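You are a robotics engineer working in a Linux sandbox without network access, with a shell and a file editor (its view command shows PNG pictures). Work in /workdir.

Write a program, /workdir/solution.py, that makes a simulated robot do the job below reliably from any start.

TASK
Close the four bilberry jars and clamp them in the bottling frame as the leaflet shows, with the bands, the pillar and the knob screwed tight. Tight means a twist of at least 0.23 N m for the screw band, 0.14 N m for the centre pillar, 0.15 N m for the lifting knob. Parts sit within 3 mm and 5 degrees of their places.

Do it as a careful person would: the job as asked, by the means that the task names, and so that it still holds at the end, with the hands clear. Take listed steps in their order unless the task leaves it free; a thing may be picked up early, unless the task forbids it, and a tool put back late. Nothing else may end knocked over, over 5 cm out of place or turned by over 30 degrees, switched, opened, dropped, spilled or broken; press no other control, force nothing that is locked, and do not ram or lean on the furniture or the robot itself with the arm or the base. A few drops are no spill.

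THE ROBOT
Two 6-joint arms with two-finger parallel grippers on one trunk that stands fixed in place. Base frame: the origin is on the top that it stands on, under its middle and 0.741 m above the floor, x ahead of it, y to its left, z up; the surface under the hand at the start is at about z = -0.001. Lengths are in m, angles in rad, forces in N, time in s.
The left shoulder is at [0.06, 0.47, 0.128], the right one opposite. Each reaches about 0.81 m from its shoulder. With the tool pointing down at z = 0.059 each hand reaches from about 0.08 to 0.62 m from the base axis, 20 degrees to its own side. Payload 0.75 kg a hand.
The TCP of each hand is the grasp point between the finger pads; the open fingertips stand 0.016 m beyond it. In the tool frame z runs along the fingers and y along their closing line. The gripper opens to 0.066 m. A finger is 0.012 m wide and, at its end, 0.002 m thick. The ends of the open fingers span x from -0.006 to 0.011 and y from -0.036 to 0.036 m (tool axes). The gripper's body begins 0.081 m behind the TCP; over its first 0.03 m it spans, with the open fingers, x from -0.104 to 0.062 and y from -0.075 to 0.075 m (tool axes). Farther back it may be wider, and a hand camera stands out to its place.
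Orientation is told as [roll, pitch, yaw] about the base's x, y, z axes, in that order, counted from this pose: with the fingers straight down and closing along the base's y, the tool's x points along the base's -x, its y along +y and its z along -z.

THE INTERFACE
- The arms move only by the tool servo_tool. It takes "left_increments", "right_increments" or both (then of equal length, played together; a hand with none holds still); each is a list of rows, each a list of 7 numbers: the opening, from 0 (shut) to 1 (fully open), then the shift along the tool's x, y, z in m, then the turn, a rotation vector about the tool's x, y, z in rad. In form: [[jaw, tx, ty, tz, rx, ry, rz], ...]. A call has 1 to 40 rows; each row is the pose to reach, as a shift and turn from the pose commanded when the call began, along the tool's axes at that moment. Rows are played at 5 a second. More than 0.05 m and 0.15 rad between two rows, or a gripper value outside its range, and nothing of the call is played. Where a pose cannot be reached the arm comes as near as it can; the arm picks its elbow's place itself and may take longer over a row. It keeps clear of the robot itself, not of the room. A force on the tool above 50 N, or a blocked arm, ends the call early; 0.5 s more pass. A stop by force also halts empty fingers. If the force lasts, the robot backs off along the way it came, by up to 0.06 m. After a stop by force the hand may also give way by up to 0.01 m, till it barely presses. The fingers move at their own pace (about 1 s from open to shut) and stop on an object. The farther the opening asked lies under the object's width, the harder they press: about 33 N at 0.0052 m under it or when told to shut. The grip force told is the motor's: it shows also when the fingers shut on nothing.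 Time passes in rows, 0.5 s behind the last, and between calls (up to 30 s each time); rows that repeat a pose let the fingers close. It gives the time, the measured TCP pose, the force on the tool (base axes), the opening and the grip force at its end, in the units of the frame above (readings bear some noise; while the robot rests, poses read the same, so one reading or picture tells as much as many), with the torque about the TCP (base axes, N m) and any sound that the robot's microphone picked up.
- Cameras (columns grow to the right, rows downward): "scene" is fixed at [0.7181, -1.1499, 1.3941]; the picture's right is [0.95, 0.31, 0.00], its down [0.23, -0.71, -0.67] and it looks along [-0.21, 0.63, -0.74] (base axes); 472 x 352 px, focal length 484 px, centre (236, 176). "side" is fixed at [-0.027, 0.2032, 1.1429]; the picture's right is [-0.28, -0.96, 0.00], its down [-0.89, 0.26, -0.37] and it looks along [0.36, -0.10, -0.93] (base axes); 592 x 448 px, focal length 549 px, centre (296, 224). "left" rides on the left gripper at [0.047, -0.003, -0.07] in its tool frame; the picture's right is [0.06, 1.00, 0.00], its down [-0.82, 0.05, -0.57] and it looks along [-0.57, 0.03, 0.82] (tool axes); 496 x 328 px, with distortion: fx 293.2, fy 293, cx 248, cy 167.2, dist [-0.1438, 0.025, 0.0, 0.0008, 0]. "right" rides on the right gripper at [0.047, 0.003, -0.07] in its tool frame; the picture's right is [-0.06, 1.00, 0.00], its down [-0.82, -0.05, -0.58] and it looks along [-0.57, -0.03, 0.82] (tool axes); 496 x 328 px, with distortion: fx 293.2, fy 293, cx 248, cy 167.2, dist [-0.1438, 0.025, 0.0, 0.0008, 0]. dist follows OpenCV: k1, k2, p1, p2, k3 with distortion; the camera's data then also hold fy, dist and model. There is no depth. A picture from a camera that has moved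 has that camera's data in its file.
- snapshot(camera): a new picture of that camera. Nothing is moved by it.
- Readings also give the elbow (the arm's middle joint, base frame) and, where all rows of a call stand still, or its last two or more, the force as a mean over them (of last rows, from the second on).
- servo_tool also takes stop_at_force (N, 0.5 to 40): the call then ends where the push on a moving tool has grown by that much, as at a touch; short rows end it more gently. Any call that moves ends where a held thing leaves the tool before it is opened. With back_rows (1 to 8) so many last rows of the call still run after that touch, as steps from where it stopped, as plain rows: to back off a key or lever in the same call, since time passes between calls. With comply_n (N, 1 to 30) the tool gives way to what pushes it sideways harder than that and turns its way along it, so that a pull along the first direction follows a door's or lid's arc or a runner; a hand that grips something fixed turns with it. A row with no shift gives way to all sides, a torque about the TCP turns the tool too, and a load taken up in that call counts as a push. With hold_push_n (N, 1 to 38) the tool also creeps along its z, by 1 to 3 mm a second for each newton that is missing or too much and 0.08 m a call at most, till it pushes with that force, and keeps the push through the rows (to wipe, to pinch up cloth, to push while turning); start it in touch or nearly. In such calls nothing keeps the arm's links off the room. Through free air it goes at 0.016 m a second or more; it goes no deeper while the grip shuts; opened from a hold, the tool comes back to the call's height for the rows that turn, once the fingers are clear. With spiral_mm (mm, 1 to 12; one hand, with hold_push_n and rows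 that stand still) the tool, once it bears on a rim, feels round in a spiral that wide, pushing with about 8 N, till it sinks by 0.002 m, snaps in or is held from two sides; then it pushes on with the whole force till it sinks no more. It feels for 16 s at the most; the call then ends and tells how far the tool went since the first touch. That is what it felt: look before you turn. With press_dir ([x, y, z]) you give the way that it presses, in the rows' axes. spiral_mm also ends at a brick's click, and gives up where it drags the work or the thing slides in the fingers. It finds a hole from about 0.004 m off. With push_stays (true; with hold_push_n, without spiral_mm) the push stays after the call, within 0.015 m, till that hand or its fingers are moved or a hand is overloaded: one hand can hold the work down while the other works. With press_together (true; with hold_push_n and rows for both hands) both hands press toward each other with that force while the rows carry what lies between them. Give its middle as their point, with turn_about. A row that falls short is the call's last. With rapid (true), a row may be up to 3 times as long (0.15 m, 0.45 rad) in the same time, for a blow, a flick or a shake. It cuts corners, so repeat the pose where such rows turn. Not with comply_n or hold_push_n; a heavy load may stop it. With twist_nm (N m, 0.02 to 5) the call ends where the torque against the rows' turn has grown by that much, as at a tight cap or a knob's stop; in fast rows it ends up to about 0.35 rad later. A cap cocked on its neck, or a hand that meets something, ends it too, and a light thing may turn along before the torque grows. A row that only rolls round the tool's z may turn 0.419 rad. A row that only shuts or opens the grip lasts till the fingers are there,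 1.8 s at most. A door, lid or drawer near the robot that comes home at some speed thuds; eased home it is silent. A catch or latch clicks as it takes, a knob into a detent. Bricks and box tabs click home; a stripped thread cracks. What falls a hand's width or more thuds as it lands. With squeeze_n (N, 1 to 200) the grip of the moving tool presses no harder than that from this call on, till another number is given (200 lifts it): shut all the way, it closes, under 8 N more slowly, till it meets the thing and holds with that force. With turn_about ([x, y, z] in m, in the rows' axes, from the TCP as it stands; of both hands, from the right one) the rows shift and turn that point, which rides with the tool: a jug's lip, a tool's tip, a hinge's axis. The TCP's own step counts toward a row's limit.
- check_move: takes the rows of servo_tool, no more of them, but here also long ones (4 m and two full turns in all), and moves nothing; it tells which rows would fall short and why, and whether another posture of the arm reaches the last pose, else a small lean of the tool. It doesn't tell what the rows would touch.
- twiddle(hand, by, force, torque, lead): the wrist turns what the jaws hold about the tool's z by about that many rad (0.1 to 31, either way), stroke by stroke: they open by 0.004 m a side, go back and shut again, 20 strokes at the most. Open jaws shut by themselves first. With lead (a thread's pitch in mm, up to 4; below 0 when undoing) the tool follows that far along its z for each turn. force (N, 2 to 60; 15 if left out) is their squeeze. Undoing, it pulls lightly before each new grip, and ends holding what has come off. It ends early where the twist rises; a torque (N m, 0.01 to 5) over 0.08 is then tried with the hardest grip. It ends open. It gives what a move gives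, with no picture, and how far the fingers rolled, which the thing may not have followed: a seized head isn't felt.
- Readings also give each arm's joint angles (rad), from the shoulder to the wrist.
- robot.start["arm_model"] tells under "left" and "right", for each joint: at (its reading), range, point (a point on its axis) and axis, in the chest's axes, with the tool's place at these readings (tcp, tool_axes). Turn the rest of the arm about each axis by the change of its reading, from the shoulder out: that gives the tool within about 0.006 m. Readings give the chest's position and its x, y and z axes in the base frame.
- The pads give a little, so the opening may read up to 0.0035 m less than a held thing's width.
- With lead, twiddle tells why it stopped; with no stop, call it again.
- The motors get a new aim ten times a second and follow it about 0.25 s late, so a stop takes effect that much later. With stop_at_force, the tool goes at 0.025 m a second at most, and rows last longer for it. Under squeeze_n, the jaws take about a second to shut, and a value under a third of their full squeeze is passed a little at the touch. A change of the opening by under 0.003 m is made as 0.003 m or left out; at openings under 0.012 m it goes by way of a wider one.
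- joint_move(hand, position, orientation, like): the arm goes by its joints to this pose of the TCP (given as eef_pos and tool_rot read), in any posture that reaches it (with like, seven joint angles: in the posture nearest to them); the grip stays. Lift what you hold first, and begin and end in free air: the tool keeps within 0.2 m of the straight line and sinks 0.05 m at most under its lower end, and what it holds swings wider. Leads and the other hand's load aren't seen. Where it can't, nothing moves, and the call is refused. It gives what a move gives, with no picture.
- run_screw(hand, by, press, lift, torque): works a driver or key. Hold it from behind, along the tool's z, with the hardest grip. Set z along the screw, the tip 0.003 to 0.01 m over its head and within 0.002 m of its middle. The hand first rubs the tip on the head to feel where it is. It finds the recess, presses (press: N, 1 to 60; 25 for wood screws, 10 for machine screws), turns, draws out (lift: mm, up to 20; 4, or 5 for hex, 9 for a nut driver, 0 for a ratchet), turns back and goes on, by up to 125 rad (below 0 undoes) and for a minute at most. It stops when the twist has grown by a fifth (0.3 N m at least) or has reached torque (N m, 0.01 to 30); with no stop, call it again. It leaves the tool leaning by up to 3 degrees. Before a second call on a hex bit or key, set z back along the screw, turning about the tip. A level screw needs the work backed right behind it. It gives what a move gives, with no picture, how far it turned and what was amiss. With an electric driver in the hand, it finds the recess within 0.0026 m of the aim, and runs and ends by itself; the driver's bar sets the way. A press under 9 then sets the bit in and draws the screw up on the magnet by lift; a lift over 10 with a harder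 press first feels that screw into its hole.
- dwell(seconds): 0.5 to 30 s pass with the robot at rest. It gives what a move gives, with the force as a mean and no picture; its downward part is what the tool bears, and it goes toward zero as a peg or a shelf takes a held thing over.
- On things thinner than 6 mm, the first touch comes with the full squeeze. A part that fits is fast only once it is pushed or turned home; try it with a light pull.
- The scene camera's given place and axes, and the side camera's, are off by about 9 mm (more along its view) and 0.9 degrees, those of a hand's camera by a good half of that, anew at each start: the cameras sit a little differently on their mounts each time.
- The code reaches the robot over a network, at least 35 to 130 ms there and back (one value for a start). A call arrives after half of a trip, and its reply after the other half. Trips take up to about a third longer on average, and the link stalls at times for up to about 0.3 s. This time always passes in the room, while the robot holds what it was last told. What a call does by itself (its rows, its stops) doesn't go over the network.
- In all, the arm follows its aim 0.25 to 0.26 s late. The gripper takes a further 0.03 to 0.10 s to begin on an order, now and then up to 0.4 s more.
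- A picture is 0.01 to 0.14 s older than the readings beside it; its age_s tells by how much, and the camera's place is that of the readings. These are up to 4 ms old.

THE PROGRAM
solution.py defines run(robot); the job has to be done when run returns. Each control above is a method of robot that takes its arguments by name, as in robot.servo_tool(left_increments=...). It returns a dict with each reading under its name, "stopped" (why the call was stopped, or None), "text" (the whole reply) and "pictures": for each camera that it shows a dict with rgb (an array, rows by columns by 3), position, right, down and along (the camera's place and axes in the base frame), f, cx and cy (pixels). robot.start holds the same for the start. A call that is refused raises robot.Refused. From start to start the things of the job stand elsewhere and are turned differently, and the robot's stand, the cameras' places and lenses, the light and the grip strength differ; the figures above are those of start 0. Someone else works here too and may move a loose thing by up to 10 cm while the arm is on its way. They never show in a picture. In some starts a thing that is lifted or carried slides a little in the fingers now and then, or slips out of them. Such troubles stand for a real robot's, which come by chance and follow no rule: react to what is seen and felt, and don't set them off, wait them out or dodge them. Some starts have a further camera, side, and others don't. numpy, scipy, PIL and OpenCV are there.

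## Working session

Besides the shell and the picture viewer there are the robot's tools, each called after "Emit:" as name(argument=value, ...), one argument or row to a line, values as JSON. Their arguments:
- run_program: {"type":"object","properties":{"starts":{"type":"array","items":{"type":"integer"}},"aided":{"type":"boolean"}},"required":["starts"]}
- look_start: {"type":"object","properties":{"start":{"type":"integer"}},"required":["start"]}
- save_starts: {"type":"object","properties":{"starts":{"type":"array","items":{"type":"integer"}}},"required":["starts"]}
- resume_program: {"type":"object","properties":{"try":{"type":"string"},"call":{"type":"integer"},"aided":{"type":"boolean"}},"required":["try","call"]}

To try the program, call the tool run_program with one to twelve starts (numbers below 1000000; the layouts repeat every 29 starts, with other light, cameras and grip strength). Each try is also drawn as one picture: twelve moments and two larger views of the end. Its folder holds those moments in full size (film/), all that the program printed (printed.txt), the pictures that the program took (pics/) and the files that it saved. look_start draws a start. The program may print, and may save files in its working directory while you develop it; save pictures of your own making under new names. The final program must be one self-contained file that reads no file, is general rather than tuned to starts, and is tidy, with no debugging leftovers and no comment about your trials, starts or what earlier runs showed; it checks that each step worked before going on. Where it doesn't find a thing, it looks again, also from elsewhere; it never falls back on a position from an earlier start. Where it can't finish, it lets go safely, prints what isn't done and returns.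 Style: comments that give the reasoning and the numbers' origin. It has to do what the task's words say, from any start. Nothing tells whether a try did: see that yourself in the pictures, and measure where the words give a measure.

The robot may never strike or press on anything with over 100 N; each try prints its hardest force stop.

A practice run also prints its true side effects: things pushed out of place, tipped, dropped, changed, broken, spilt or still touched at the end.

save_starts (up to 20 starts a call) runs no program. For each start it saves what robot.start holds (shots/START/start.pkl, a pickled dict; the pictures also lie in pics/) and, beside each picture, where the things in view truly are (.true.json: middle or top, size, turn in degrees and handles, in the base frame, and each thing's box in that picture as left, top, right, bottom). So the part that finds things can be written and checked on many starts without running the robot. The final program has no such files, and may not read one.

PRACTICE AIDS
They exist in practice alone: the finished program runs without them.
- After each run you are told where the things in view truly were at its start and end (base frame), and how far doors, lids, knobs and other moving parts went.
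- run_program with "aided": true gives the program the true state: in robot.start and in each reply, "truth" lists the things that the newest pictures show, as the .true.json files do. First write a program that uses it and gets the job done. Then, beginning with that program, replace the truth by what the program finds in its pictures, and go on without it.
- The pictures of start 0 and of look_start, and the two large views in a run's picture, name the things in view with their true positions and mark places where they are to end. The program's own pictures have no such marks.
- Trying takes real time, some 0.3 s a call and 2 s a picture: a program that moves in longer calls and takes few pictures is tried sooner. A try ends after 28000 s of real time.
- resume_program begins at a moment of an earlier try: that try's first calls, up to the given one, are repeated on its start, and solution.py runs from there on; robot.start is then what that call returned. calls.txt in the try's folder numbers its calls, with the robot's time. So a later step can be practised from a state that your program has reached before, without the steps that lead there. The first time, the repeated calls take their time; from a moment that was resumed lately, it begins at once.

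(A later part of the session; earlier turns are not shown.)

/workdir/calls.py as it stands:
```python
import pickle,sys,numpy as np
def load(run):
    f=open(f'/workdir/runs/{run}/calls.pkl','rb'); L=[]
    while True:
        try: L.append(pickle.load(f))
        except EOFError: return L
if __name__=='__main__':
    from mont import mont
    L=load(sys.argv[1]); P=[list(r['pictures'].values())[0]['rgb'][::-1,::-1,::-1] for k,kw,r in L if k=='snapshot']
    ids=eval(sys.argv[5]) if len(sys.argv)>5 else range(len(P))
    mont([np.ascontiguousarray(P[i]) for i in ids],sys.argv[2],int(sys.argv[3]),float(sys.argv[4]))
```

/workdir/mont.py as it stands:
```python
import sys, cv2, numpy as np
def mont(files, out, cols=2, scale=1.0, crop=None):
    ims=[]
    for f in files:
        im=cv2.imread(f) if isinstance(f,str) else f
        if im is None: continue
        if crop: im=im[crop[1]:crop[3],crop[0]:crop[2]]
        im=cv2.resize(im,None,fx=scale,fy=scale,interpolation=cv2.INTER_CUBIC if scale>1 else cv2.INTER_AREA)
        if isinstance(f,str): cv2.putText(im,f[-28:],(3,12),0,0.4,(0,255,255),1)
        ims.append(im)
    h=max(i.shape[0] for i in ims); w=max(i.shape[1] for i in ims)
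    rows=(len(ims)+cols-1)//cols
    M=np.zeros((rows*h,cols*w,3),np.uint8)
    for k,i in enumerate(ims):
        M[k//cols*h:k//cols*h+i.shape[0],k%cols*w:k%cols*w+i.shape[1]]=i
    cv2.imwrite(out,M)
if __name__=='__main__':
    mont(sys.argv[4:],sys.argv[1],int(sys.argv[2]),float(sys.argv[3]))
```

Emit:
run_program(
  starts=[5,4,6,9,10,12,15,16,18,19,21,23],
  aided=true,
)

```text
start 5: the program crashed; ended at 314 s after 175 calls; force stops 0; side effects: bottling band1 is still touched; picture: runs/040_start5/film.png
truly, at the start (base frame, m): bottling frame middle [0.293, 0.127, 0.015], turned -95.0 degrees; bilberry jar middle [0.117, 0.165, 0.033], turned 148.0 degrees; sealing ring middle [0.221, -0.027, 0.018], turned -93.0 degrees; glass disc middle [0.522, -0.206, -0.002], turned 57.0 degrees; bilberry jar middle [0.334, 0.405, 0.033], turned 160.0 degrees; sealing ring middle [0.295, -0.031, 0.018], turned -93.0 degrees; glass disc middle [0.265, -0.114, -0.002], turned 140.0 degrees; bilberry jar middle [0.131, -0.06, 0.033], turned 126.0 degrees; sealing ring middle [0.369, -0.035, 0.018], turned -93.0 degrees; glass disc middle [0.332, -0.339, -0.002], turned 1.0 degrees; bilberry jar middle [0.404, 0.321, 0.033], turned 90.0 degrees; sealing ring middle [0.443, -0.039, 0.018], turned -93.0 degrees; glass disc middle [0.278, -0.249, -0.002], turned -2.0 degrees; keeper plate middle [0.321, 0.606, 0.003], turned -132.0 degrees; screw band middle [0.45, -0.335, 0.002], turned -58.0 degrees; screw band middle [0.158, -0.187, 0.002], turned -45.0 degrees
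truly, at the end (base frame, m): bottling frame middle [0.293, 0.127, 0.015], turned -94.0 degrees; bilberry jar middle [0.117, 0.165, 0.033], turned 148.0 degrees; sealing ring middle [0.233, 0.076, 0.08], turned 127.0 degrees; glass disc middle [0.522, -0.206, -0.002], turned 57.0 degrees; bilberry jar middle [0.233, 0.076, 0.04], turned 86.0 degrees; sealing ring middle [0.295, -0.029, 0.018], turned -94.0 degrees; glass disc middle [0.265, -0.114, -0.002], turned 140.0 degrees; bilberry jar middle [0.131, -0.06, 0.033], turned 126.0 degrees; sealing ring middle [0.369, -0.034, 0.018], turned -94.0 degrees; glass disc middle [0.332, -0.339, -0.002], turned 1.0 degrees; bilberry jar middle [0.404, 0.321, 0.033], turned 90.0 degrees; sealing ring middle [0.443, -0.038, 0.018], turned -94.0 degrees; glass disc middle [0.233, 0.077, 0.081], turned 28.0 degrees; keeper plate middle [0.321, 0.606, 0.003], turned -132.0 degrees; screw band middle [0.45, -0.335, 0.002], turned -58.0 degrees; screw band middle [0.233, 0.078, 0.09], turned -47.0 degrees
Traceback (most recent call last):
  File "solution.py", line 1895, in run
    job.fit(*next_pair(job.scene,job.arms,sh))
    ~~~~~~~^^^^^^^^^^^^^^^^^^^^^^^^^^^^^^^^^^^
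  File "solution.py", line 1761, in fit
    self.put(leg, stack)
    ~~~~~~~~^^^^^^^^^^^^
  File "solution.py", line 1719, in put
    raise Trouble(f"the {shape.name} does not go in")
<run_path>.Trouble: the screw band does not go in

start 4: the program ran to its end; ended at 2361 s after 1185 calls; force stops 0; side effects: none; picture: runs/040_start4/film.png
truly, at the start (base frame, m): bottling frame middle [0.18, 0.089, 0.02], turned -91.0 degrees; bilberry jar middle [0.532, 0.18, 0.038], turned -91.0 degrees; sealing ring middle [0.27, -0.113, 0.023], turned -97.0 degrees; glass disc middle [0.237, -0.284, 0.003], turned -38.0 degrees; bilberry jar middle [0.331, 0.282, 0.038], turned -76.0 degrees; sealing ring middle [0.343, -0.121, 0.023], turned -97.0 degrees; glass disc middle [0.455, -0.425, 0.003], turned -20.0 degrees; bilberry jar middle [0.339, -0.013, 0.038], turned 69.0 degrees; sealing ring middle [0.417, -0.13, 0.023], turned -97.0 degrees; glass disc middle [0.293, -0.369, 0.003], turned -89.0 degrees; bilberry jar middle [0.441, 0.245, 0.038], turned 53.0 degrees; sealing ring middle [0.49, -0.139, 0.023], turned -97.0 degrees; glass disc middle [0.149, -0.123, 0.003], turned -22.0 degrees; keeper plate middle [0.415, 0.5, 0.008], turned 115.0 degrees; screw band middle [0.6, -0.406, 0.007], turned -172.0 degrees; screw band middle [0.424, -0.312, 0.007], turned 76.0 degrees
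truly, at the end (base frame, m): bottling frame middle [0.178, 0.089, 0.02], turned -91.0 degrees; bilberry jar middle [0.123, 0.146, 0.045], turned 178.0 degrees; sealing ring middle [0.235, 0.144, 0.084], turned -52.0 degrees; glass disc middle [0.122, 0.034, 0.085], turned 95.0 degrees; bilberry jar middle [0.235, 0.144, 0.045], turned -92.0 degrees; sealing ring middle [0.122, 0.034, 0.084], turned 7.0 degrees; glass disc middle [0.123, 0.147, 0.085], turned 69.0 degrees; bilberry jar middle [0.122, 0.034, 0.045], turned 178.0 degrees; sealing ring middle [0.233, 0.032, 0.084], turned -49.0 degrees; glass disc middle [0.233, 0.032, 0.085], turned -45.0 degrees; bilberry jar middle [0.233, 0.032, 0.045], turned -1.0 degrees; sealing ring middle [0.123, 0.146, 0.084], turned -71.0 degrees; glass disc middle [0.234, 0.144, 0.085], turned -2.0 degrees; keeper plate middle [0.178, 0.09, 0.106], turned 23.0 degrees; screw band middle [0.235, 0.144, 0.083], turned -164.0 degrees; screw band middle [0.122, 0.034, 0.083], turned 159.0 degrees

start 6: the program ran to its end; ended at 2168 s after 1103 calls; force stops 0; side effects: none; picture: runs/040_start6/film.png
truly, at the start (base frame, m): bottling frame middle [0.347, 0.08, 0.013], turned -87.0 degrees; bilberry jar middle [0.389, 0.38, 0.031], turned 142.0 degrees; sealing ring middle [0.305, -0.086, 0.016], turned -87.0 degrees; glass disc middle [0.226, -0.077, -0.004], turned -106.0 degrees; bilberry jar middle [0.125, 0.17, 0.031], turned -173.0 degrees; sealing ring middle [0.379, -0.083, 0.016], turned -87.0 degrees; glass disc middle [0.33, -0.169, -0.004], turned -103.0 degrees; bilberry jar middle [0.511, 0.142, 0.031], turned -165.0 degrees; sealing ring middle [0.453, -0.08, 0.016],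 turned -87.0 degrees; glass disc middle [0.57, -0.271, -0.004], turned 1.0 degrees; bilberry jar middle [0.294, 0.293, 0.031], turned -15.0 degrees; sealing ring middle [0.527, -0.077, 0.016], turned -87.0 degrees; glass disc middle [0.638, -0.146, -0.004], turned -108.0 degrees; keeper plate middle [0.343, 0.608, 0.001], turned -180.0 degrees; screw band middle [0.377, -0.265, 0.0], turned -82.0 degrees; screw band middle [0.158, -0.166, 0.0], turned -131.0 degrees
truly, at the end (base frame, m): bottling frame middle [0.347, 0.08, 0.013], turned -86.0 degrees; bilberry jar middle [0.288, 0.132, 0.038], turned 93.0 degrees; sealing ring middle [0.4, 0.139, 0.077], turned 64.0 degrees; glass disc middle [0.4, 0.138, 0.078], turned -115.0 degrees; bilberry jar middle [0.406, 0.027, 0.038], turned -178.0 degrees; sealing ring middle [0.288, 0.132, 0.077], turned 62.0 degrees; glass disc middle [0.294, 0.021, 0.078], turned -135.0 degrees; bilberry jar middle [0.399, 0.139, 0.038], turned -88.0 degrees; sealing ring middle [0.294, 0.021, 0.077], turned 64.0 degrees; glass disc middle [0.406, 0.028, 0.078], turned 30.0 degrees; bilberry jar middle [0.294, 0.02, 0.038], turned -88.0 degrees; sealing ring middle [0.406, 0.027, 0.077], turned 57.0 degrees; glass disc middle [0.288, 0.132, 0.078], turned -111.0 degrees; keeper plate middle [0.347, 0.079, 0.099], turned 56.0 degrees; screw band middle [0.288, 0.132, 0.076], turned -14.0 degrees; screw band middle [0.399, 0.139, 0.076], turned -97.0 degrees

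start 9: the program ran to its end; ended at 128 s after 72 calls; force stops 0; side effects: none; picture: runs/040_start9/film.png
truly, at the start (base frame, m): bottling frame middle [0.314, 0.012, 0.022], turned -99.0 degrees; bilberry jar middle [0.102, 0.042, 0.04], turned -26.0 degrees; sealing ring middle [0.232, -0.125, 0.025], turned -101.0 degrees; glass disc middle [0.122, -0.066, 0.005], turned -58.0 degrees; bilberry jar middle [0.357, 0.255, 0.04], turned 126.0 degrees; sealing ring middle [0.305, -0.139, 0.025], turned -101.0 degrees; glass disc middle [0.107, -0.15, 0.005], turned 136.0 degrees; bilberry jar middle [0.49, 0.11, 0.04], turned 101.0 degrees; sealing ring middle [0.377, -0.153, 0.025], turned -101.0 degrees; glass disc middle [0.307, -0.393, 0.005], turned 152.0 degrees; bilberry jar middle [0.582, 0.316, 0.04], turned 166.0 degrees; sealing ring middle [0.45, -0.168, 0.025], turned -101.0 degrees; glass disc middle [0.482, -0.048, 0.005], turned -27.0 degrees; keeper plate middle [0.353, 0.434, 0.01], turned -100.0 degrees; screw band middle [0.035, -0.226, 0.009], turned 52.0 degrees; screw band middle [0.301, -0.263, 0.009], turned -180.0 degrees
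truly, at the end (base frame, m): bottling frame middle [0.314, 0.012, 0.022], turned -99.0 degrees; bilberry jar middle [0.102, 0.042, 0.04], turned -26.0 degrees; sealing ring middle [0.232, -0.125, 0.025], turned -101.0 degrees; glass disc middle [0.122, -0.066, 0.005], turned -58.0 degrees; bilberry jar middle [0.357, 0.255, 0.04], turned 126.0 degrees; sealing ring middle [0.305, -0.139, 0.025], turned -101.0 degrees; glass disc middle [0.107, -0.15, 0.005], turned 136.0 degrees; bilberry jar middle [0.49, 0.11, 0.04], turned 101.0 degrees; sealing ring middle [0.377, -0.153, 0.025], turned -101.0 degrees; glass disc middle [0.307, -0.393, 0.005], turned 152.0 degrees; bilberry jar middle [0.582, 0.316, 0.04], turned 166.0 degrees; sealing ring middle [0.45, -0.168, 0.025], turned -101.0 degrees; glass disc middle [0.482, -0.048, 0.005], turned -27.0 degrees; keeper plate middle [0.353, 0.434, 0.01], turned -100.0 degrees; screw band middle [0.035, -0.226, 0.009], turned 52.0 degrees; screw band middle [0.301, -0.263, 0.009], turned -180.0 degrees

start 10: the program ran to its end; ended at 1876 s after 978 calls; force stops 0; side effects: none; picture: runs/040_start10/film.png
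truly, at the start (base frame, m): bottling frame middle [0.22, 0.073, 0.017], turned -71.0 degrees; bilberry jar middle [0.288, 0.282, 0.035], turned -88.0 degrees; sealing ring middle [0.307, -0.088, 0.02], turned -85.0 degrees; glass disc middle [0.403, 0.024, 0.0], turned -120.0 degrees; bilberry jar middle [0.116, 0.318, 0.035], turned 19.0 degrees; sealing ring middle [0.381, -0.082, 0.02], turned -85.0 degrees; glass disc middle [0.407, -0.335, 0.0], turned 78.0 degrees; bilberry jar middle [0.456, 0.219, 0.035], turned -12.0 degrees; sealing ring middle [0.455, -0.075, 0.02], turned -85.0 degrees; glass disc middle [0.165, -0.177, 0.0], turned -127.0 degrees; bilberry jar middle [0.45, 0.324, 0.035], turned 31.0 degrees; sealing ring middle [0.528, -0.069, 0.02], turned -85.0 degrees; glass disc middle [0.313, -0.169, 0.0], turned -94.0 degrees; keeper plate middle [0.283, 0.59, 0.005], turned 82.0 degrees; screw band middle [0.411, -0.161, 0.004], turned 20.0 degrees; screw band middle [0.523, -0.15, 0.004], turned 2.0 degrees
truly, at the end (base frame, m): bottling frame middle [0.219, 0.074, 0.017], turned -71.0 degrees; bilberry jar middle [0.148, 0.109, 0.042], turned -162.0 degrees; sealing ring middle [0.254, 0.145, 0.081], turned -162.0 degrees; glass disc middle [0.253, 0.145, 0.082], turned -164.0 degrees; bilberry jar middle [0.29, 0.039, 0.042], turned 18.0 degrees; sealing ring middle [0.185, 0.003, 0.081], turned 3.0 degrees; glass disc middle [0.184, 0.003, 0.082], turned 138.0 degrees; bilberry jar middle [0.254, 0.146, 0.042], turned 18.0 degrees; sealing ring middle [0.291, 0.039, 0.081], turned -71.0 degrees; glass disc middle [0.149, 0.109, 0.082], turned -112.0 degrees; bilberry jar middle [0.185, 0.003, 0.042], turned 18.0 degrees; sealing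 ring middle [0.148, 0.109, 0.081], turned -12.0 degrees; glass disc middle [0.291, 0.039, 0.082], turned -109.0 degrees; keeper plate middle [0.219, 0.074, 0.103], turned -32.0 degrees; screw band middle [0.185, 0.003, 0.08], turned -2.0 degrees; screw band middle [0.29, 0.039, 0.08], turned -20.0 degrees

start 12: the program ran to its end; ended at 2180 s after 1090 calls; force stops 0; side effects: none; picture: runs/040_start12/film.png
truly, at the start (base frame, m): bottling frame middle [0.351, 0.031, 0.019], turned -91.0 degrees; bilberry jar middle [0.163, 0.129, 0.037], turned 81.0 degrees; sealing ring middle [0.309, -0.198, 0.022], turned -81.0 degrees; glass disc middle [0.534, -0.384, 0.002], turned 20.0 degrees; bilberry jar middle [0.175, 0.271, 0.037], turned -44.0 degrees; sealing ring middle [0.382, -0.186, 0.022], turned -81.0 degrees; glass disc middle [0.445, -0.435, 0.002], turned -48.0 degrees; bilberry jar middle [0.269, 0.193, 0.037], turned 170.0 degrees; sealing ring middle [0.455, -0.174, 0.022], turned -81.0 degrees; glass disc middle [0.181, -0.173, 0.002], turned -14.0 degrees; bilberry jar middle [0.567, 0.27, 0.037], turned 32.0 degrees; sealing ring middle [0.528, -0.162, 0.022], turned -81.0 degrees; glass disc middle [0.508, 0.025, 0.002], turned 29.0 degrees; keeper plate middle [0.292, 0.451, 0.007], turned -75.0 degrees; screw band middle [0.477, -0.297, 0.006], turned 163.0 degrees; screw band middle [0.145, -0.269, 0.006], turned -29.0 degrees
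truly, at the end (base frame, m): bottling frame middle [0.351, 0.031, 0.019], turned -91.0 degrees; bilberry jar middle [0.406, -0.026, 0.044], turned -3.0 degrees; sealing ring middle [0.294, -0.024, 0.083], turned -12.0 degrees; glass disc middle [0.296, 0.088, 0.084], turned 77.0 degrees; bilberry jar middle [0.409, 0.086, 0.044], turned -93.0 degrees; sealing ring middle [0.406, -0.027, 0.083], turned -9.0 degrees; glass disc middle [0.294, -0.024, 0.084], turned 8.0 degrees; bilberry jar middle [0.294, -0.024, 0.044], turned 177.0 degrees; sealing ring middle [0.297, 0.088, 0.083], turned -31.0 degrees; glass disc middle [0.407, -0.027, 0.084], turned -37.0 degrees; bilberry jar middle [0.297, 0.088, 0.044], turned -93.0 degrees; sealing ring middle [0.408, 0.085, 0.083], turned -175.0 degrees; glass disc middle [0.408, 0.086, 0.084], turned 18.0 degrees; keeper plate middle [0.352, 0.03, 0.105], turned -161.0 degrees; screw band middle [0.297, 0.088, 0.082], turned -99.0 degrees; screw band middle [0.406, -0.026, 0.082], turned -51.0 degrees

start 15: the program ran to its end; ended at 89 s after 49 calls; force stops 0; side effects: none; picture: runs/040_start15/film.png
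truly, at the start (base frame, m): bottling frame middle [0.365, 0.107, 0.021], turned -86.0 degrees; bilberry jar middle [0.158, 0.12, 0.039], turned 123.0 degrees; sealing ring middle [0.316, -0.062, 0.024], turned -90.0 degrees; glass disc middle [0.531, 0.142, 0.004], turned -40.0 degrees; bilberry jar middle [0.269, 0.319, 0.039], turned 117.0 degrees; sealing ring middle [0.39, -0.062, 0.024], turned -90.0 degrees; glass disc middle [0.222, -0.059, 0.004], turned -86.0 degrees; bilberry jar middle [0.163, 0.364, 0.039], turned -174.0 degrees; sealing ring middle [0.464, -0.062, 0.024], turned -90.0 degrees; glass disc middle [0.214, 0.035, 0.004], turned 113.0 degrees; bilberry jar middle [0.432, 0.301, 0.039], turned -171.0 degrees; sealing ring middle [0.538, -0.062, 0.024], turned -90.0 degrees; glass disc middle [0.468, -0.236, 0.004], turned -3.0 degrees; keeper plate middle [0.463, 0.505, 0.009], turned 55.0 degrees; screw band middle [0.288, -0.315, 0.008], turned -60.0 degrees; screw band middle [0.215, -0.153, 0.008], turned -46.0 degrees
truly, at the end (base frame, m): bottling frame middle [0.365, 0.107, 0.021], turned -86.0 degrees; bilberry jar middle [0.158, 0.12, 0.039], turned 123.0 degrees; sealing ring middle [0.316, -0.062, 0.024], turned -90.0 degrees; glass disc middle [0.531, 0.142, 0.004], turned -40.0 degrees; bilberry jar middle [0.269, 0.319, 0.039], turned 117.0 degrees; sealing ring middle [0.39, -0.062, 0.024], turned -90.0 degrees; glass disc middle [0.222, -0.059, 0.004], turned -86.0 degrees; bilberry jar middle [0.163, 0.364, 0.039], turned -174.0 degrees; sealing ring middle [0.464, -0.062, 0.024], turned -90.0 degrees; glass disc middle [0.214, 0.035, 0.004], turned 113.0 degrees; bilberry jar middle [0.432, 0.301, 0.039], turned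 -171.0 degrees; sealing ring middle [0.538, -0.062, 0.024], turned -90.0 degrees; glass disc middle [0.468, -0.236, 0.004], turned -3.0 degrees; keeper plate middle [0.463, 0.505, 0.009], turned 55.0 degrees; screw band middle [0.288, -0.315, 0.008], turned -60.0 degrees; screw band middle [0.215, -0.153, 0.008], turned -46.0 degrees

start 16: the program ran to its end; ended at 135 s after 75 calls; force stops 2, the hardest at 50 N; side effects: none; picture: runs/040_start16/film.png
truly, at the start (base frame, m): bottling frame middle [0.331, 0.116, 0.02], turned -109.0 degrees; bilberry jar middle [0.18, 0.315, 0.037], turned 4.0 degrees; sealing ring middle [0.265, -0.053, 0.023], turned -97.0 degrees; glass disc middle [0.601, -0.288, 0.003], turned -53.0 degrees; bilberry jar middle [0.29, 0.379, 0.037], turned 1.0 degrees; sealing ring middle [0.339, -0.062, 0.023], turned -97.0 degrees; glass disc middle [0.135, -0.052, 0.003], turned 36.0 degrees; bilberry jar middle [0.558, 0.307, 0.037], turned 73.0 degrees; sealing ring middle [0.412, -0.071, 0.023], turned -97.0 degrees; glass disc middle [0.348, -0.155, 0.003], turned -108.0 degrees; bilberry jar middle [0.529, 0.119, 0.037], turned -93.0 degrees; sealing ring middle [0.486, -0.081, 0.023], turned -97.0 degrees; glass disc middle [0.41, -0.238, 0.003], turned 63.0 degrees; keeper plate middle [0.496, 0.504, 0.008], turned 73.0 degrees; screw band middle [0.286, -0.29, 0.007], turned -86.0 degrees; screw band middle [0.217, -0.15, 0.007], turned 121.0 degrees
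truly, at the end (base frame, m): bottling frame middle [0.331, 0.116, 0.02], turned -109.0 degrees; bilberry jar middle [0.18, 0.315, 0.037], turned 4.0 degrees; sealing ring middle [0.265, -0.053, 0.023], turned -97.0 degrees; glass disc middle [0.601, -0.288, 0.003], turned -53.0 degrees; bilberry jar middle [0.29, 0.379, 0.037], turned 1.0 degrees; sealing ring middle [0.339, -0.062, 0.023], turned -97.0 degrees; glass disc middle [0.135, -0.052, 0.003], turned 36.0 degrees; bilberry jar middle [0.558, 0.307, 0.037], turned 73.0 degrees; sealing ring middle [0.412, -0.071, 0.023], turned -97.0 degrees; glass disc middle [0.348, -0.155, 0.003], turned -108.0 degrees; bilberry jar middle [0.133, 0.183, 0.037], turned -163.0 degrees; sealing ring middle [0.486, -0.081, 0.023], turned -97.0 degrees; glass disc middle [0.41, -0.238, 0.003], turned 63.0 degrees; keeper plate middle [0.496, 0.504, 0.008], turned 73.0 degrees; screw band middle [0.286, -0.29, 0.007], turned -86.0 degrees; screw band middle [0.217, -0.15, 0.007], turned 121.0 degrees

start 18: the program ran to its end; ended at 1970 s after 999 calls; force stops 0; side effects: none; picture: runs/040_start18/film.png
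truly, at the start (base frame, m): bottling frame middle [0.256, 0.095, 0.019], turned -7.0 degrees; bilberry jar middle [0.317, 0.36, 0.036], turned -9.0 degrees; sealing ring middle [0.228, -0.067, 0.022], turned -99.0 degrees; glass disc middle [0.174, -0.343, 0.002], turned 168.0 degrees; bilberry jar middle [0.519, 0.331, 0.036], turned -108.0 degrees; sealing ring middle [0.301, -0.078, 0.022], turned -99.0 degrees; glass disc middle [0.186, -0.144, 0.002], turned 100.0 degrees; bilberry jar middle [0.491, 0.218, 0.036], turned -6.0 degrees; sealing ring middle [0.374, -0.089, 0.022], turned -99.0 degrees; glass disc middle [0.101, -0.207, 0.002], turned 1.0 degrees; bilberry jar middle [0.218, 0.333, 0.036], turned -119.0 degrees; sealing ring middle [0.448, -0.1, 0.022], turned -99.0 degrees; glass disc middle [0.506, -0.298, 0.002], turned -166.0 degrees; keeper plate middle [0.293, 0.574, 0.007], turned 97.0 degrees; screw band middle [0.414, -0.316, 0.006], turned 82.0 degrees; screw band middle [0.306, -0.163, 0.006], turned -18.0 degrees
truly, at the end (base frame, m): bottling frame middle [0.255, 0.096, 0.019], turned -7.0 degrees; bilberry jar middle [0.206, 0.159, 0.043], turned -98.0 degrees; sealing ring middle [0.206, 0.158, 0.083], turned -162.0 degrees; glass disc middle [0.207, 0.159, 0.083], turned -9.0 degrees; bilberry jar middle [0.317, 0.145, 0.043], turned -98.0 degrees; sealing ring middle [0.318, 0.145, 0.083], turned -91.0 degrees; glass disc middle [0.317, 0.145, 0.083], turned 142.0 degrees; bilberry jar middle [0.303, 0.034, 0.043], turned -8.0 degrees; sealing ring middle [0.193, 0.047, 0.083], turned -115.0 degrees; glass disc middle [0.193, 0.047, 0.083], turned -13.0 degrees; bilberry jar middle [0.192, 0.047, 0.043], turned 172.0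 degrees; glass disc middle [0.304, 0.033, 0.083], turned -124.0 degrees; keeper plate middle [0.255, 0.097, 0.104], turned -10.0 degrees; screw band middle [0.192, 0.047, 0.082], turned 118.0 degrees; screw band middle [0.303, 0.034, 0.082], turned -42.0 degrees; screw band middle [0.317, 0.145, 0.082], turned -68.0 degrees

start 19: the program ran to its end; ended at 1856 s after 966 calls; force stops 0; side effects: none; picture: runs/040_start19/film.png
truly, at the start (base frame, m): bottling frame middle [0.318, 0.051, 0.02], turned -79.0 degrees; bilberry jar middle [0.106, 0.032, 0.037], turned -140.0 degrees; sealing ring middle [0.305, -0.105, 0.023], turned -81.0 degrees; glass disc middle [0.548, -0.157, 0.003], turned 21.0 degrees; bilberry jar middle [0.087, 0.237, 0.037], turned -114.0 degrees; sealing ring middle [0.379, -0.093, 0.023], turned -81.0 degrees; glass disc middle [0.13, -0.051, 0.003], turned 43.0 degrees; bilberry jar middle [0.455, 0.145, 0.037], turned 79.0 degrees; sealing ring middle [0.452, -0.082, 0.023], turned -81.0 degrees; glass disc middle [0.193, -0.281, 0.003], turned 113.0 degrees; bilberry jar middle [0.18, 0.197, 0.037], turned -86.0 degrees; sealing ring middle [0.525, -0.071, 0.023], turned -81.0 degrees; glass disc middle [0.509, -0.296, 0.003], turned -89.0 degrees; keeper plate middle [0.36, 0.575, 0.008], turned 170.0 degrees; screw band middle [0.276, -0.379, 0.007], turned 3.0 degrees; screw band middle [0.552, -0.367, 0.007], turned 9.0 degrees
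truly, at the end (base frame, m): bottling frame middle [0.316, 0.053, 0.02], turned -80.0 degrees; bilberry jar middle [0.271, -0.012, 0.044], turned -80.0 degrees; sealing ring middle [0.252, 0.098, 0.084], turned 18.0 degrees; glass disc middle [0.382, 0.006, 0.084], turned 6.0 degrees; bilberry jar middle [0.252, 0.098, 0.044], turned -81.0 degrees; sealing ring middle [0.382, 0.006, 0.084], turned 94.0 degrees; glass disc middle [0.362, 0.117, 0.084], turned 42.0 degrees; bilberry jar middle [0.382, 0.006, 0.044], turned 10.0 degrees; sealing ring middle [0.271, -0.011, 0.084], turned 69.0 degrees; glass disc middle [0.271, -0.011, 0.084], turned 113.0 degrees; bilberry jar middle [0.363, 0.117, 0.044], turned -81.0 degrees; sealing ring middle [0.362, 0.117, 0.084], turned -17.0 degrees; glass disc middle [0.251, 0.098, 0.084], turned -27.0 degrees; keeper plate middle [0.316, 0.053, 0.105], turned 78.0 degrees; screw band middle [0.271, -0.012, 0.083], turned 40.0 degrees; screw band middle [0.252, 0.098, 0.083], turned 48.0 degrees

start 21: the program ran to its end; ended at 905 s after 552 calls; force stops 0; side effects: none; picture: runs/040_start21/film.png
truly, at the start (base frame, m): bottling frame middle [0.261, 0.158, 0.015], turned -99.0 degrees; bilberry jar middle [0.257, 0.457, 0.032], turned -94.0 degrees; sealing ring middle [0.216, 0.007, 0.018], turned -103.0 degrees; glass disc middle [0.426, 0.031, -0.002], turned -93.0 degrees; bilberry jar middle [0.474, 0.212, 0.032], turned -127.0 degrees; sealing ring middle [0.288, -0.01, 0.018], turned -103.0 degrees; glass disc middle [0.381, -0.234, -0.002], turned 73.0 degrees; bilberry jar middle [0.353, 0.348, 0.032], turned 103.0 degrees; sealing ring middle [0.36, -0.027, 0.018],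 turned -103.0 degrees; glass disc middle [0.291, -0.221, -0.002], turned 64.0 degrees; bilberry jar middle [0.442, 0.437, 0.032], turned -63.0 degrees; sealing ring middle [0.432, -0.044, 0.018], turned -103.0 degrees; glass disc middle [0.56, -0.283, -0.002], turned -113.0 degrees; keeper plate middle [0.363, 0.643, 0.003], turned -111.0 degrees; screw band middle [0.106, -0.04, 0.002], turned -177.0 degrees; screw band middle [0.116, -0.179, 0.002], turned 119.0 degrees
truly, at the end (base frame, m): bottling frame middle [0.261, 0.158, 0.015], turned -99.0 degrees; bilberry jar middle [0.197, 0.111, 0.039], turned 171.0 degrees; sealing ring middle [0.325, 0.206, 0.079], turned -124.0 degrees; glass disc middle [0.49, 0.077, -0.002], turned -100.0 degrees; bilberry jar middle [0.325, 0.206, 0.039], turned -9.0 degrees; sealing ring middle [0.214, 0.223, 0.079], turned -157.0 degrees; glass disc middle [0.381, -0.234, -0.002], turned 73.0 degrees; bilberry jar middle [0.308, 0.095, 0.039], turned -8.0 degrees; sealing ring middle [0.308, 0.095, 0.079], turned -127.0 degrees; glass disc middle [0.291, -0.221, -0.002], turned 64.0 degrees; bilberry jar middle [0.214, 0.223, 0.039], turned 171.0 degrees; sealing ring middle [0.197, 0.112, 0.079], turned 26.0 degrees; glass disc middle [0.56, -0.283, -0.002], turned -113.0 degrees; keeper plate middle [0.363, 0.643, 0.003], turned -111.0 degrees; screw band middle [0.106, -0.04, 0.002], turned -177.0 degrees; screw band middle [0.116, -0.179, 0.002], turned 119.0 degrees

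start 23: the program ran to its end; ended at 1122 s after 641 calls; force stops 0; side effects: none; picture: runs/040_start23/film.png
truly, at the start (base frame, m): bottling frame middle [0.371, 0.008, 0.023], turned -98.0 degrees; bilberry jar middle [0.418, 0.173, 0.041], turned -47.0 degrees; sealing ring middle [0.285, -0.13, 0.026], turned -99.0 degrees; glass disc middle [0.376, -0.24, 0.006], turned -97.0 degrees; bilberry jar middle [0.299, 0.332, 0.041], turned 128.0 degrees; sealing ring middle [0.358, -0.141, 0.026], turned -99.0 degrees; glass disc middle [0.176, 0.07, 0.006], turned 6.0 degrees; bilberry jar middle [0.324, 0.196, 0.041], turned -95.0 degrees; sealing ring middle [0.431, -0.152, 0.026], turned -99.0 degrees; glass disc middle [0.638, -0.252, 0.006], turned 139.0 degrees; bilberry jar middle [0.417, 0.289, 0.041], turned -147.0 degrees; sealing ring middle [0.504, -0.163, 0.026], turned -99.0 degrees; glass disc middle [0.126, -0.238, 0.006], turned -140.0 degrees; keeper plate middle [0.334, 0.517, 0.011], turned -44.0 degrees; screw band middle [0.557, -0.371, 0.01], turned 179.0 degrees; screw band middle [0.465, -0.329, 0.01], turned 93.0 degrees
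truly, at the end (base frame, m): bottling frame middle [0.371, 0.008, 0.023], turned -98.0 degrees; bilberry jar middle [0.434, 0.056, 0.048], turned -7.0 degrees; sealing ring middle [0.323, 0.072, 0.087], turned -146.0 degrees; glass disc middle [0.376, -0.24, 0.006], turned -97.0 degrees; bilberry jar middle [0.323, 0.072, 0.048], turned 82.0 degrees; sealing ring middle [0.367, -0.067, 0.036], turned -174.0 degrees; glass disc middle [0.176, 0.07, 0.006], turned 6.0 degrees; bilberry jar middle [0.419, -0.055, 0.048], turned 172.0 degrees; sealing ring middle [0.308, -0.038, 0.087], turned -29.0 degrees; glass disc middle [0.638, -0.252, 0.006], turned 139.0 degrees; bilberry jar middle [0.308, -0.039, 0.048], turned 172.0 degrees; sealing ring middle [0.419, -0.055, 0.087], turned 177.0 degrees; glass disc middle [0.126, -0.238, 0.006], turned -140.0 degrees; keeper plate middle [0.334, 0.517, 0.011], turned -44.0 degrees; screw band middle [0.557, -0.371, 0.01], turned 179.0 degrees; screw band middle [0.465, -0.329, 0.01], turned 93.0 degrees
```

```bash
cd /workdir; ./lr 040; grep -h SCREWED runs/040*/log.txt | awk '{printf "%s %s %s %s; ", $4,$5,$6,$7}'
```

```text
10 ? J J Jss J R R R R ? ? ? D D D D B B B B Is P K DONE 976
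12 ? J J [125 jar slipped out of fingers] ? J Jss R R R R D D D [532 fingers did not close properly on disc] [546 disc slipped out of fingers] ? [567 fingers did not close properly on disc] [581 fingers did not close properly on disc] [595 fingers did not close properly on disc] D B B B B Is P Ks DONE 1088
15 ? FATAL 48 ValueError: operands could not be broadcast together with shapes (4,1) (275,450) 
16 [61 left arm did not get through: stopped in row 9 (le] FATAL 63 at 50 N (the readings are from after the stop); the commanded pose is now the measured one
18 J Jsss [120 fingers did not close properly on jar] [134 fingers did not close properly on jar] J J R R R R D D D D B B B B I P K DONE 997
19 J J J J R R R R D D D D B B B B I P K DONE 964
21 J J J J R wedged240 wedged243 wedged246 wedged249 R R R [398 disc slipped out of fingers] ? [423 disc slipped out of fingers] ? [438 disc is not where it was] ? [456 fingers did not close properly on disc] [468 fingers did not close properly on disc] [483 fingers did not close properly on disc] [495 fingers did not close properly on disc] [508 fingers did not close properly on disc] [521 fingers did not close properly on disc] [534 fingers did not close properly on disc] [547 fingers did not close properly on disc] FATAL 547 <run_path>.Trouble: the fingers did not close properly on the glass disc
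23 J [108 jar is not where it was] ? J J [197 jar does not go in] ? J [280 ring slipped out of fingers] ? ? ? R R R [533 fingers did not close properly on ring] [548 fingers did not close properly on ring] [554 ring needs another grip] [558 ring needs another grip] [573 fingers did not close properly on ring] [589 fingers did not close properly on ring] [604 fingers did not close properly on ring] [610 ring needs another grip] [622 fingers did not close properly on ring] [636 fingers did not close properly on ring] FATAL 636 <run_path>.Trouble: the fingers did not close properly on the sealing ring
4 Jsss J Js J R R R R D D D D B B [731 band does not go in] ? B B I P [1004 lifting knob does not show in fingers] ? [1032 lifting knob does not show in fingers] ? [1061 lifting knob does not show in fingers] ? [1090 lifting knob does not show in fingers] ? K DONE 1183
5 J R D
6 J J J J [227 ring sits askew] [229 ring needs another grip] R [336 ring sits askew] [340 ring needs another grip] R R R D D D D B B B B I P Ksss DONE 1101
9 [50 left arm did not get through: out of reach] [52 left arm did not get through: out of reach] [54 left arm did not get through: out of reach] [56 left arm did not get through: out of reach] [58 left arm did not get through: out of reach] [60 left arm did not get through: out of reach] [62 left arm did not get through: out of reach] [64 left arm did not get through: out of reach] [66 left arm did not get through: out of reach] [68 left arm did not get through: out of reach] [70 left arm did not get through: out of reach] FATAL 70 <run_path>.Trouble: the left arm did not get through: out of reach
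band 12.66 0.4169 -1.183; band 12.81 0.3958 2.019; band 12.78 0.4163 -0.7106; band 12.8 0.3901 -1.111; pillar 18.68 0.2818 -2.761; knob 38.08 0.2913 -2.066; band 12.94 0.4045 -2.343; band 13.24 0.4041 -3.957; band 12.96 0.4018 -2.064; band 13.01 0.4184 -4.406; pillar 18.68 0.2628 -1.78; knob 38.09 0.281 -0.5753; band 12.85 0.4137 -0.5736; band 12.81 0.4625 -0.6719; band 13.33 0.407 0.09945; band 13.48 0.421 0.03173; pillar 18.72 0.2634 0.7891; knob 40.54 0.2777 0.5618; band 12.84 0.4302 -0.942; band 13 0.3952 0.685; band 12.79 0.4176 -0.8352; band 12.76 0.4014 -1.9; pillar 18.64 0.2683 -1.771; knob 38.91 0.2781 -2.418; band 12.81 0.4341 0.222; band 12.97 0.4406 1.157; band 12.81 0.4091 -1.041; band 12.83 0.384 -1.558; pillar 18.65 0.2885 0.5707; knob 37.83 0.2706 -2.705; band 13.07 0.4393 -1.028; band 12.81 0.3924 -2.456; band 13.03 0.4187 1.359; band 12.77 0.5129 -2.214; pillar 18.62 0.2734 0.8969; knob 37.85 0.297 -1.293; 
```

```bash
cd /workdir && grep -A22 FATAL runs/040_start15/log.txt | grep -E "File|Error" | cut -c1-80 | tail -7; echo; W=230 ./lg 040_start16 '^ ?(48|6[0-3]) ' 'found|centre|SAVED|SEE' | head -8;  W=330 ./lg 040_start9 '^ ?(48|49|50) ' 'found|centre|SAVED' | head -5; python3 - <<'E'
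from lab import *
for run,ids in(('040_start16',(59,60,61,62,63)),('040_start9',(48,49,50,52))):
    L=load(run)
    for i in ids:
        k,kw,r=L[i]
        if 'left_eef_pos' in r: print(i,k,len(kw.get('left_increments',[])),r['left_eef_pos'],r['left_tool_rot'],r['left_wrist_force'],r['left_joint angles'])
print(L[0][2]['arm_model']['left']['range'])
E
```

```text
  File "solution.py", line 1879, in work
  File "solution.py", line 1783, in assemble
  File "solution.py", line 1586, in search
  File "solution.py", line 1592, in follow_hints
  File "solution.py", line 1109, in find
  File "solution.py", line 953, in candidates
ValueError: operands could not be broadcast together with shapes (4,1) (275,450)

 48 ===== jar left lean 0.3 cost 3.406 [528.14 118.41 76.7] [364.47 43.7 83.7]
 61 [servo_tool] stopped in row 9 (left hand): the force on the tool passed its limit at 50 N (the readings are from after the stop) | STOP
 61 TROUBLE the left arm did not get through: stopped in row 9 (left hand): the force on the tool passed its limit at 50 N (the readings are from after the stop); the commanded pose is now the measured one
 63 [servo_tool] stopped in row 7 (left hand): the force on the tool passed its limit at 50 N (the readings are from after the stop) | STOP
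 63 FATAL Traceback (most recent call last):
 48 ===== jar left lean 0.8 cost 21.51 [102.69 44.4 79.53] [158. 38. 79.53]
 50 [servo_tool] left hand out of reach, approached as far as the arm can: row 32 (row 32: joint 5 at its end (1 is at the shoulder); short by 0.004 m and 0.035 rad) 
 50 TROUBLE the left arm did not get through: out of reach
 50 ===== jar left lean 0.8 cost 21.51 [102.69 44.4 79.53] [158. 38. 79.53]
59 servo_tool 2 [0.5242, 0.1226, 0.051] [-0.026, -0.293, -0.054] [1.7, -2.1, -0.6] [0.695, 0.703, 0.0, 1.124, -0.173, 1.068, 0.7]
60 servo_tool 10 [0.5221, 0.1242, 0.0854] [-0.01, -0.269, -0.059] [1.4, -1.1, -10.9] [0.695, 0.684, 0.0, 1.037, -0.161, 1.201, 0.675]
61 servo_tool 16 [0.459, 0.0945, 0.1374] [0.075, -0.164, -0.159] [-8.4, 10.2, -7.4] [0.813, 0.658, 0.0, 0.895, -0.159, 1.504, 0.663]
62 joint_move 0 [0.4597, 0.0948, 0.1379] [0.073, -0.164, -0.155] [-4.5, 5.2, -6.1] [0.812, 0.658, 0.0, 0.894, -0.157, 1.506, 0.663]
63 servo_tool 21 [0.41, 0.0849, 0.1327] [0.134, -0.052, -0.332] [-5.2, 8.1, -5.8] [0.888, 0.632, 0.0, 0.956, -0.141, 1.583, 0.559]
49 servo_tool 0 [0.2657, 0.4685, 0.3003] [-0.004, 0.065, 0.075] [5.9, -0.6, 3.4] [0.0, -0.433, 0.0, 1.754, 0.009, 1.887, 0.077]
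50 servo_tool 38 [0.2797, 0.1095, 0.2156] [-0.038, -0.71, 3.026] [-9.1, 9.6, -4.7] [0.833, 0.6, 0.0, 0.887, 0.511, 2.185, -2.253]
52 servo_tool 8 [0.2777, 0.1081, 0.214] [-0.033, -0.711, 3.006] [-5.1, 5.8, -2.5] [0.841, 0.604, 0.0, 0.885, 0.506, 2.187, -2.267]
[[-3.05433, 3.05433], [-1.81514, 1.22173], [0.0, 0.0], [0.03491, 3.10669], [-3.05433, 3.05433], [-1.8326, 2.19911], [-3.05433, 3.05433]]
```

```bash
cd /workdir && W=120 ./lg 040_start21 '^(3[89][0-9]|4[0-9][0-9]) .*(=====|shut|lower|TROUBLE)' | head -32; echo; W=120 ./lg 040_start18 '^1[0-4][0-9] .*(=====|shut|lower|TROUBLE|SEE.*take)' zzz | head -24
```

```text
380 lower 2.5 -0.538 0
381 lower 2.5 -3.003 0
382 lower 2.5 -5.674 0
388 ===== glass disc left lean 0.1 cost 2.035 [424.25 34.57 5.8] [320.7 208.76 87.73]
395 lower 1.477 -1.325 0
397 shut [1.02 -0.92 -0.08] [-2. 3. 1.] 0.0443 15.5
398 TROUBLE the glass disc slipped out of the fingers
409 ===== glass disc left lean 0.1 cost 1.986 [431.29 32.55 5.8] [320.7 208.76 87.73]
418 lower 3.194 1.511 0
419 lower 1.511 1.411 0
420 lower 1.411 -0.1424 0.2023
422 shut [0.5 0.38 -0.16] [8. -8. -0.] 0.0443 15
423 TROUBLE the glass disc slipped out of the fingers
434 ===== glass disc left lean 0.1 cost 1.935 [429.57 33.27 5.8] [320.7 208.76 87.73]
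438 TROUBLE the glass disc is not where it was
448 ===== glass disc left lean 0 cost 0.05941 [319.71 205.93 87.73] [208.85 224.68 87.72]
454 lower 7.203 0.4895 0
456 shut [0.88 0.08 -0.29] [2. -1. 1.] 0 0.1
456 TROUBLE the fingers did not close properly on the glass disc
460 ===== glass disc left lean 0 cost 0.05783 [319.57 210.14 84.17] [208.85 224.68 87.72]
466 lower 7.431 1.025 0
468 shut [0.77 -0.74 -0.92] [1. -2. -0.] 0 0
468 TROUBLE the fingers did not close properly on the glass disc
472 ===== glass disc left lean 0 cost 0.05783 [319.93 210.2 83.77] [208.85 224.68 87.72]
480 lower 6.52 2.619 0
481 lower 2.619 -0.9666 0
483 shut [-0.28 -0.23 0.87] [0. -2. 0.] 0 9.4
483 TROUBLE the fingers did not close properly on the glass disc
487 ===== glass disc left lean 0 cost 0.05792 [319.91 209.99 84.06] [208.85 224.68 87.72]
493 lower 6.521 -0.4815 0
495 shut [-0.1 0.61 0.39] [4. -3. -0.] 0 20.2
495 TROUBLE the fingers did not close properly on the glass disc

100 lower 2.621 2.421 0
101 lower 2.421 1.312 0
102 lower 1.312 0.1007 0
104 lower 2.828 0.719 0
105 lower 2.5 0.5326 2.488
110 ===== jar left lean 0 cost 0.1717 [221.06 334.61 80.25] [195.19 48.33 87.96]
112 SEE 13 take jar sup 0.75 seen 1.00 d [0.71 0.24 0.78] [0.38 0.01 98.69]
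114 SEE 14 take jar sup 0.70 seen 1.00 d [-0.03 -0.26 -0.03] [-0.17 -0.07 -40.53]
118 lower 9 0.3835 0
120 shut [-0.2 -0.28 -0.38] [0. 1. -0.] 0.0585 21.8
120 TROUBLE the fingers did not close properly on the jar
124 ===== jar left lean 0 cost 0.1587 [220.38 334.71 79.51] [195.19 48.33 87.96]
126 SEE 15 take jar sup 0.73 seen 1.00 d [-0.09 -0.44 0.04] [-0.27 0.23 151.87]
128 SEE 16 take jar sup 0.87 seen 1.00 d [-0.19 -0.1 0.07] [-0.45 -0.3 130.69]
131 lower 9 1.8 0
132 lower 1.8 0.4929 0
134 shut [0.09 0.5 -0.39] [1. -1. 1.] 0.0566 22.2
134 TROUBLE the fingers did not close properly on the jar
138 ===== jar left lean 0 cost 0.1143 [220.52 334.12 79.39] [195.19 48.33 87.96]
140 SEE 17 take jar sup 0.90 seen 1.00 d [0.2 0.24 -0.] [0. 0.01 -5.35]
142 SEE 18 take jar sup 0.82 seen 1.00 d [-0.26 -0.05 0.06] [-0.04 -0.01 -23.02]
145 lower 9 1.367 0
146 lower 1.367 0.856 0
148 shut [-0.46 0.15 -0.76] [-1. 0. -0.] 0.0515 22.1
```

```bash
cd /workdir && ls runs/040_start16/film runs/040_start16/pics | tr '\n' ' '; python3 -c "
import cv2; im=cv2.imread('runs/040_start16/film.png'); print(im.shape)"
```

```text
runs/040_start16/film: 00_0s.png 01_15s.png 02_22s.png 03_36s.png 04_47s.png 05_52s.png 06_87s.png 07_94s.png 08_108s.png 09_120s.png 10_127s.png 11_135s.png  runs/040_start16/pics: 000_left.json 000_left.png 000_right.json 000_right.png 000_scene.json 000_scene.png 000_side.json 000_side.png 006_left.json 006_left.png 008_left.json 008_left.png 010_left.json 010_left.png 013_left.json 013_left.png 015_left.json 015_left.png 017_left.json 017_left.png 020_left.json 020_left.png 022_left.json 022_left.png 024_left.json 024_left.png 027_left.json 027_left.png 029_left.json 029_left.png 033_right.json 033_right.png 035_right.json 035_right.png 038_right.json 038_right.png 040_right.json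 040_right.png 042_right.json 042_right.png 045_right.json 045_right.png 047_right.json 047_right.png 050_right.json 050_right.png 052_right.json 052_right.png 054_right.json 054_right.png 057_right.json 057_right.png 061_left.json 061_left.png 064_left.json 064_left.png (1000, 1280, 3)
```

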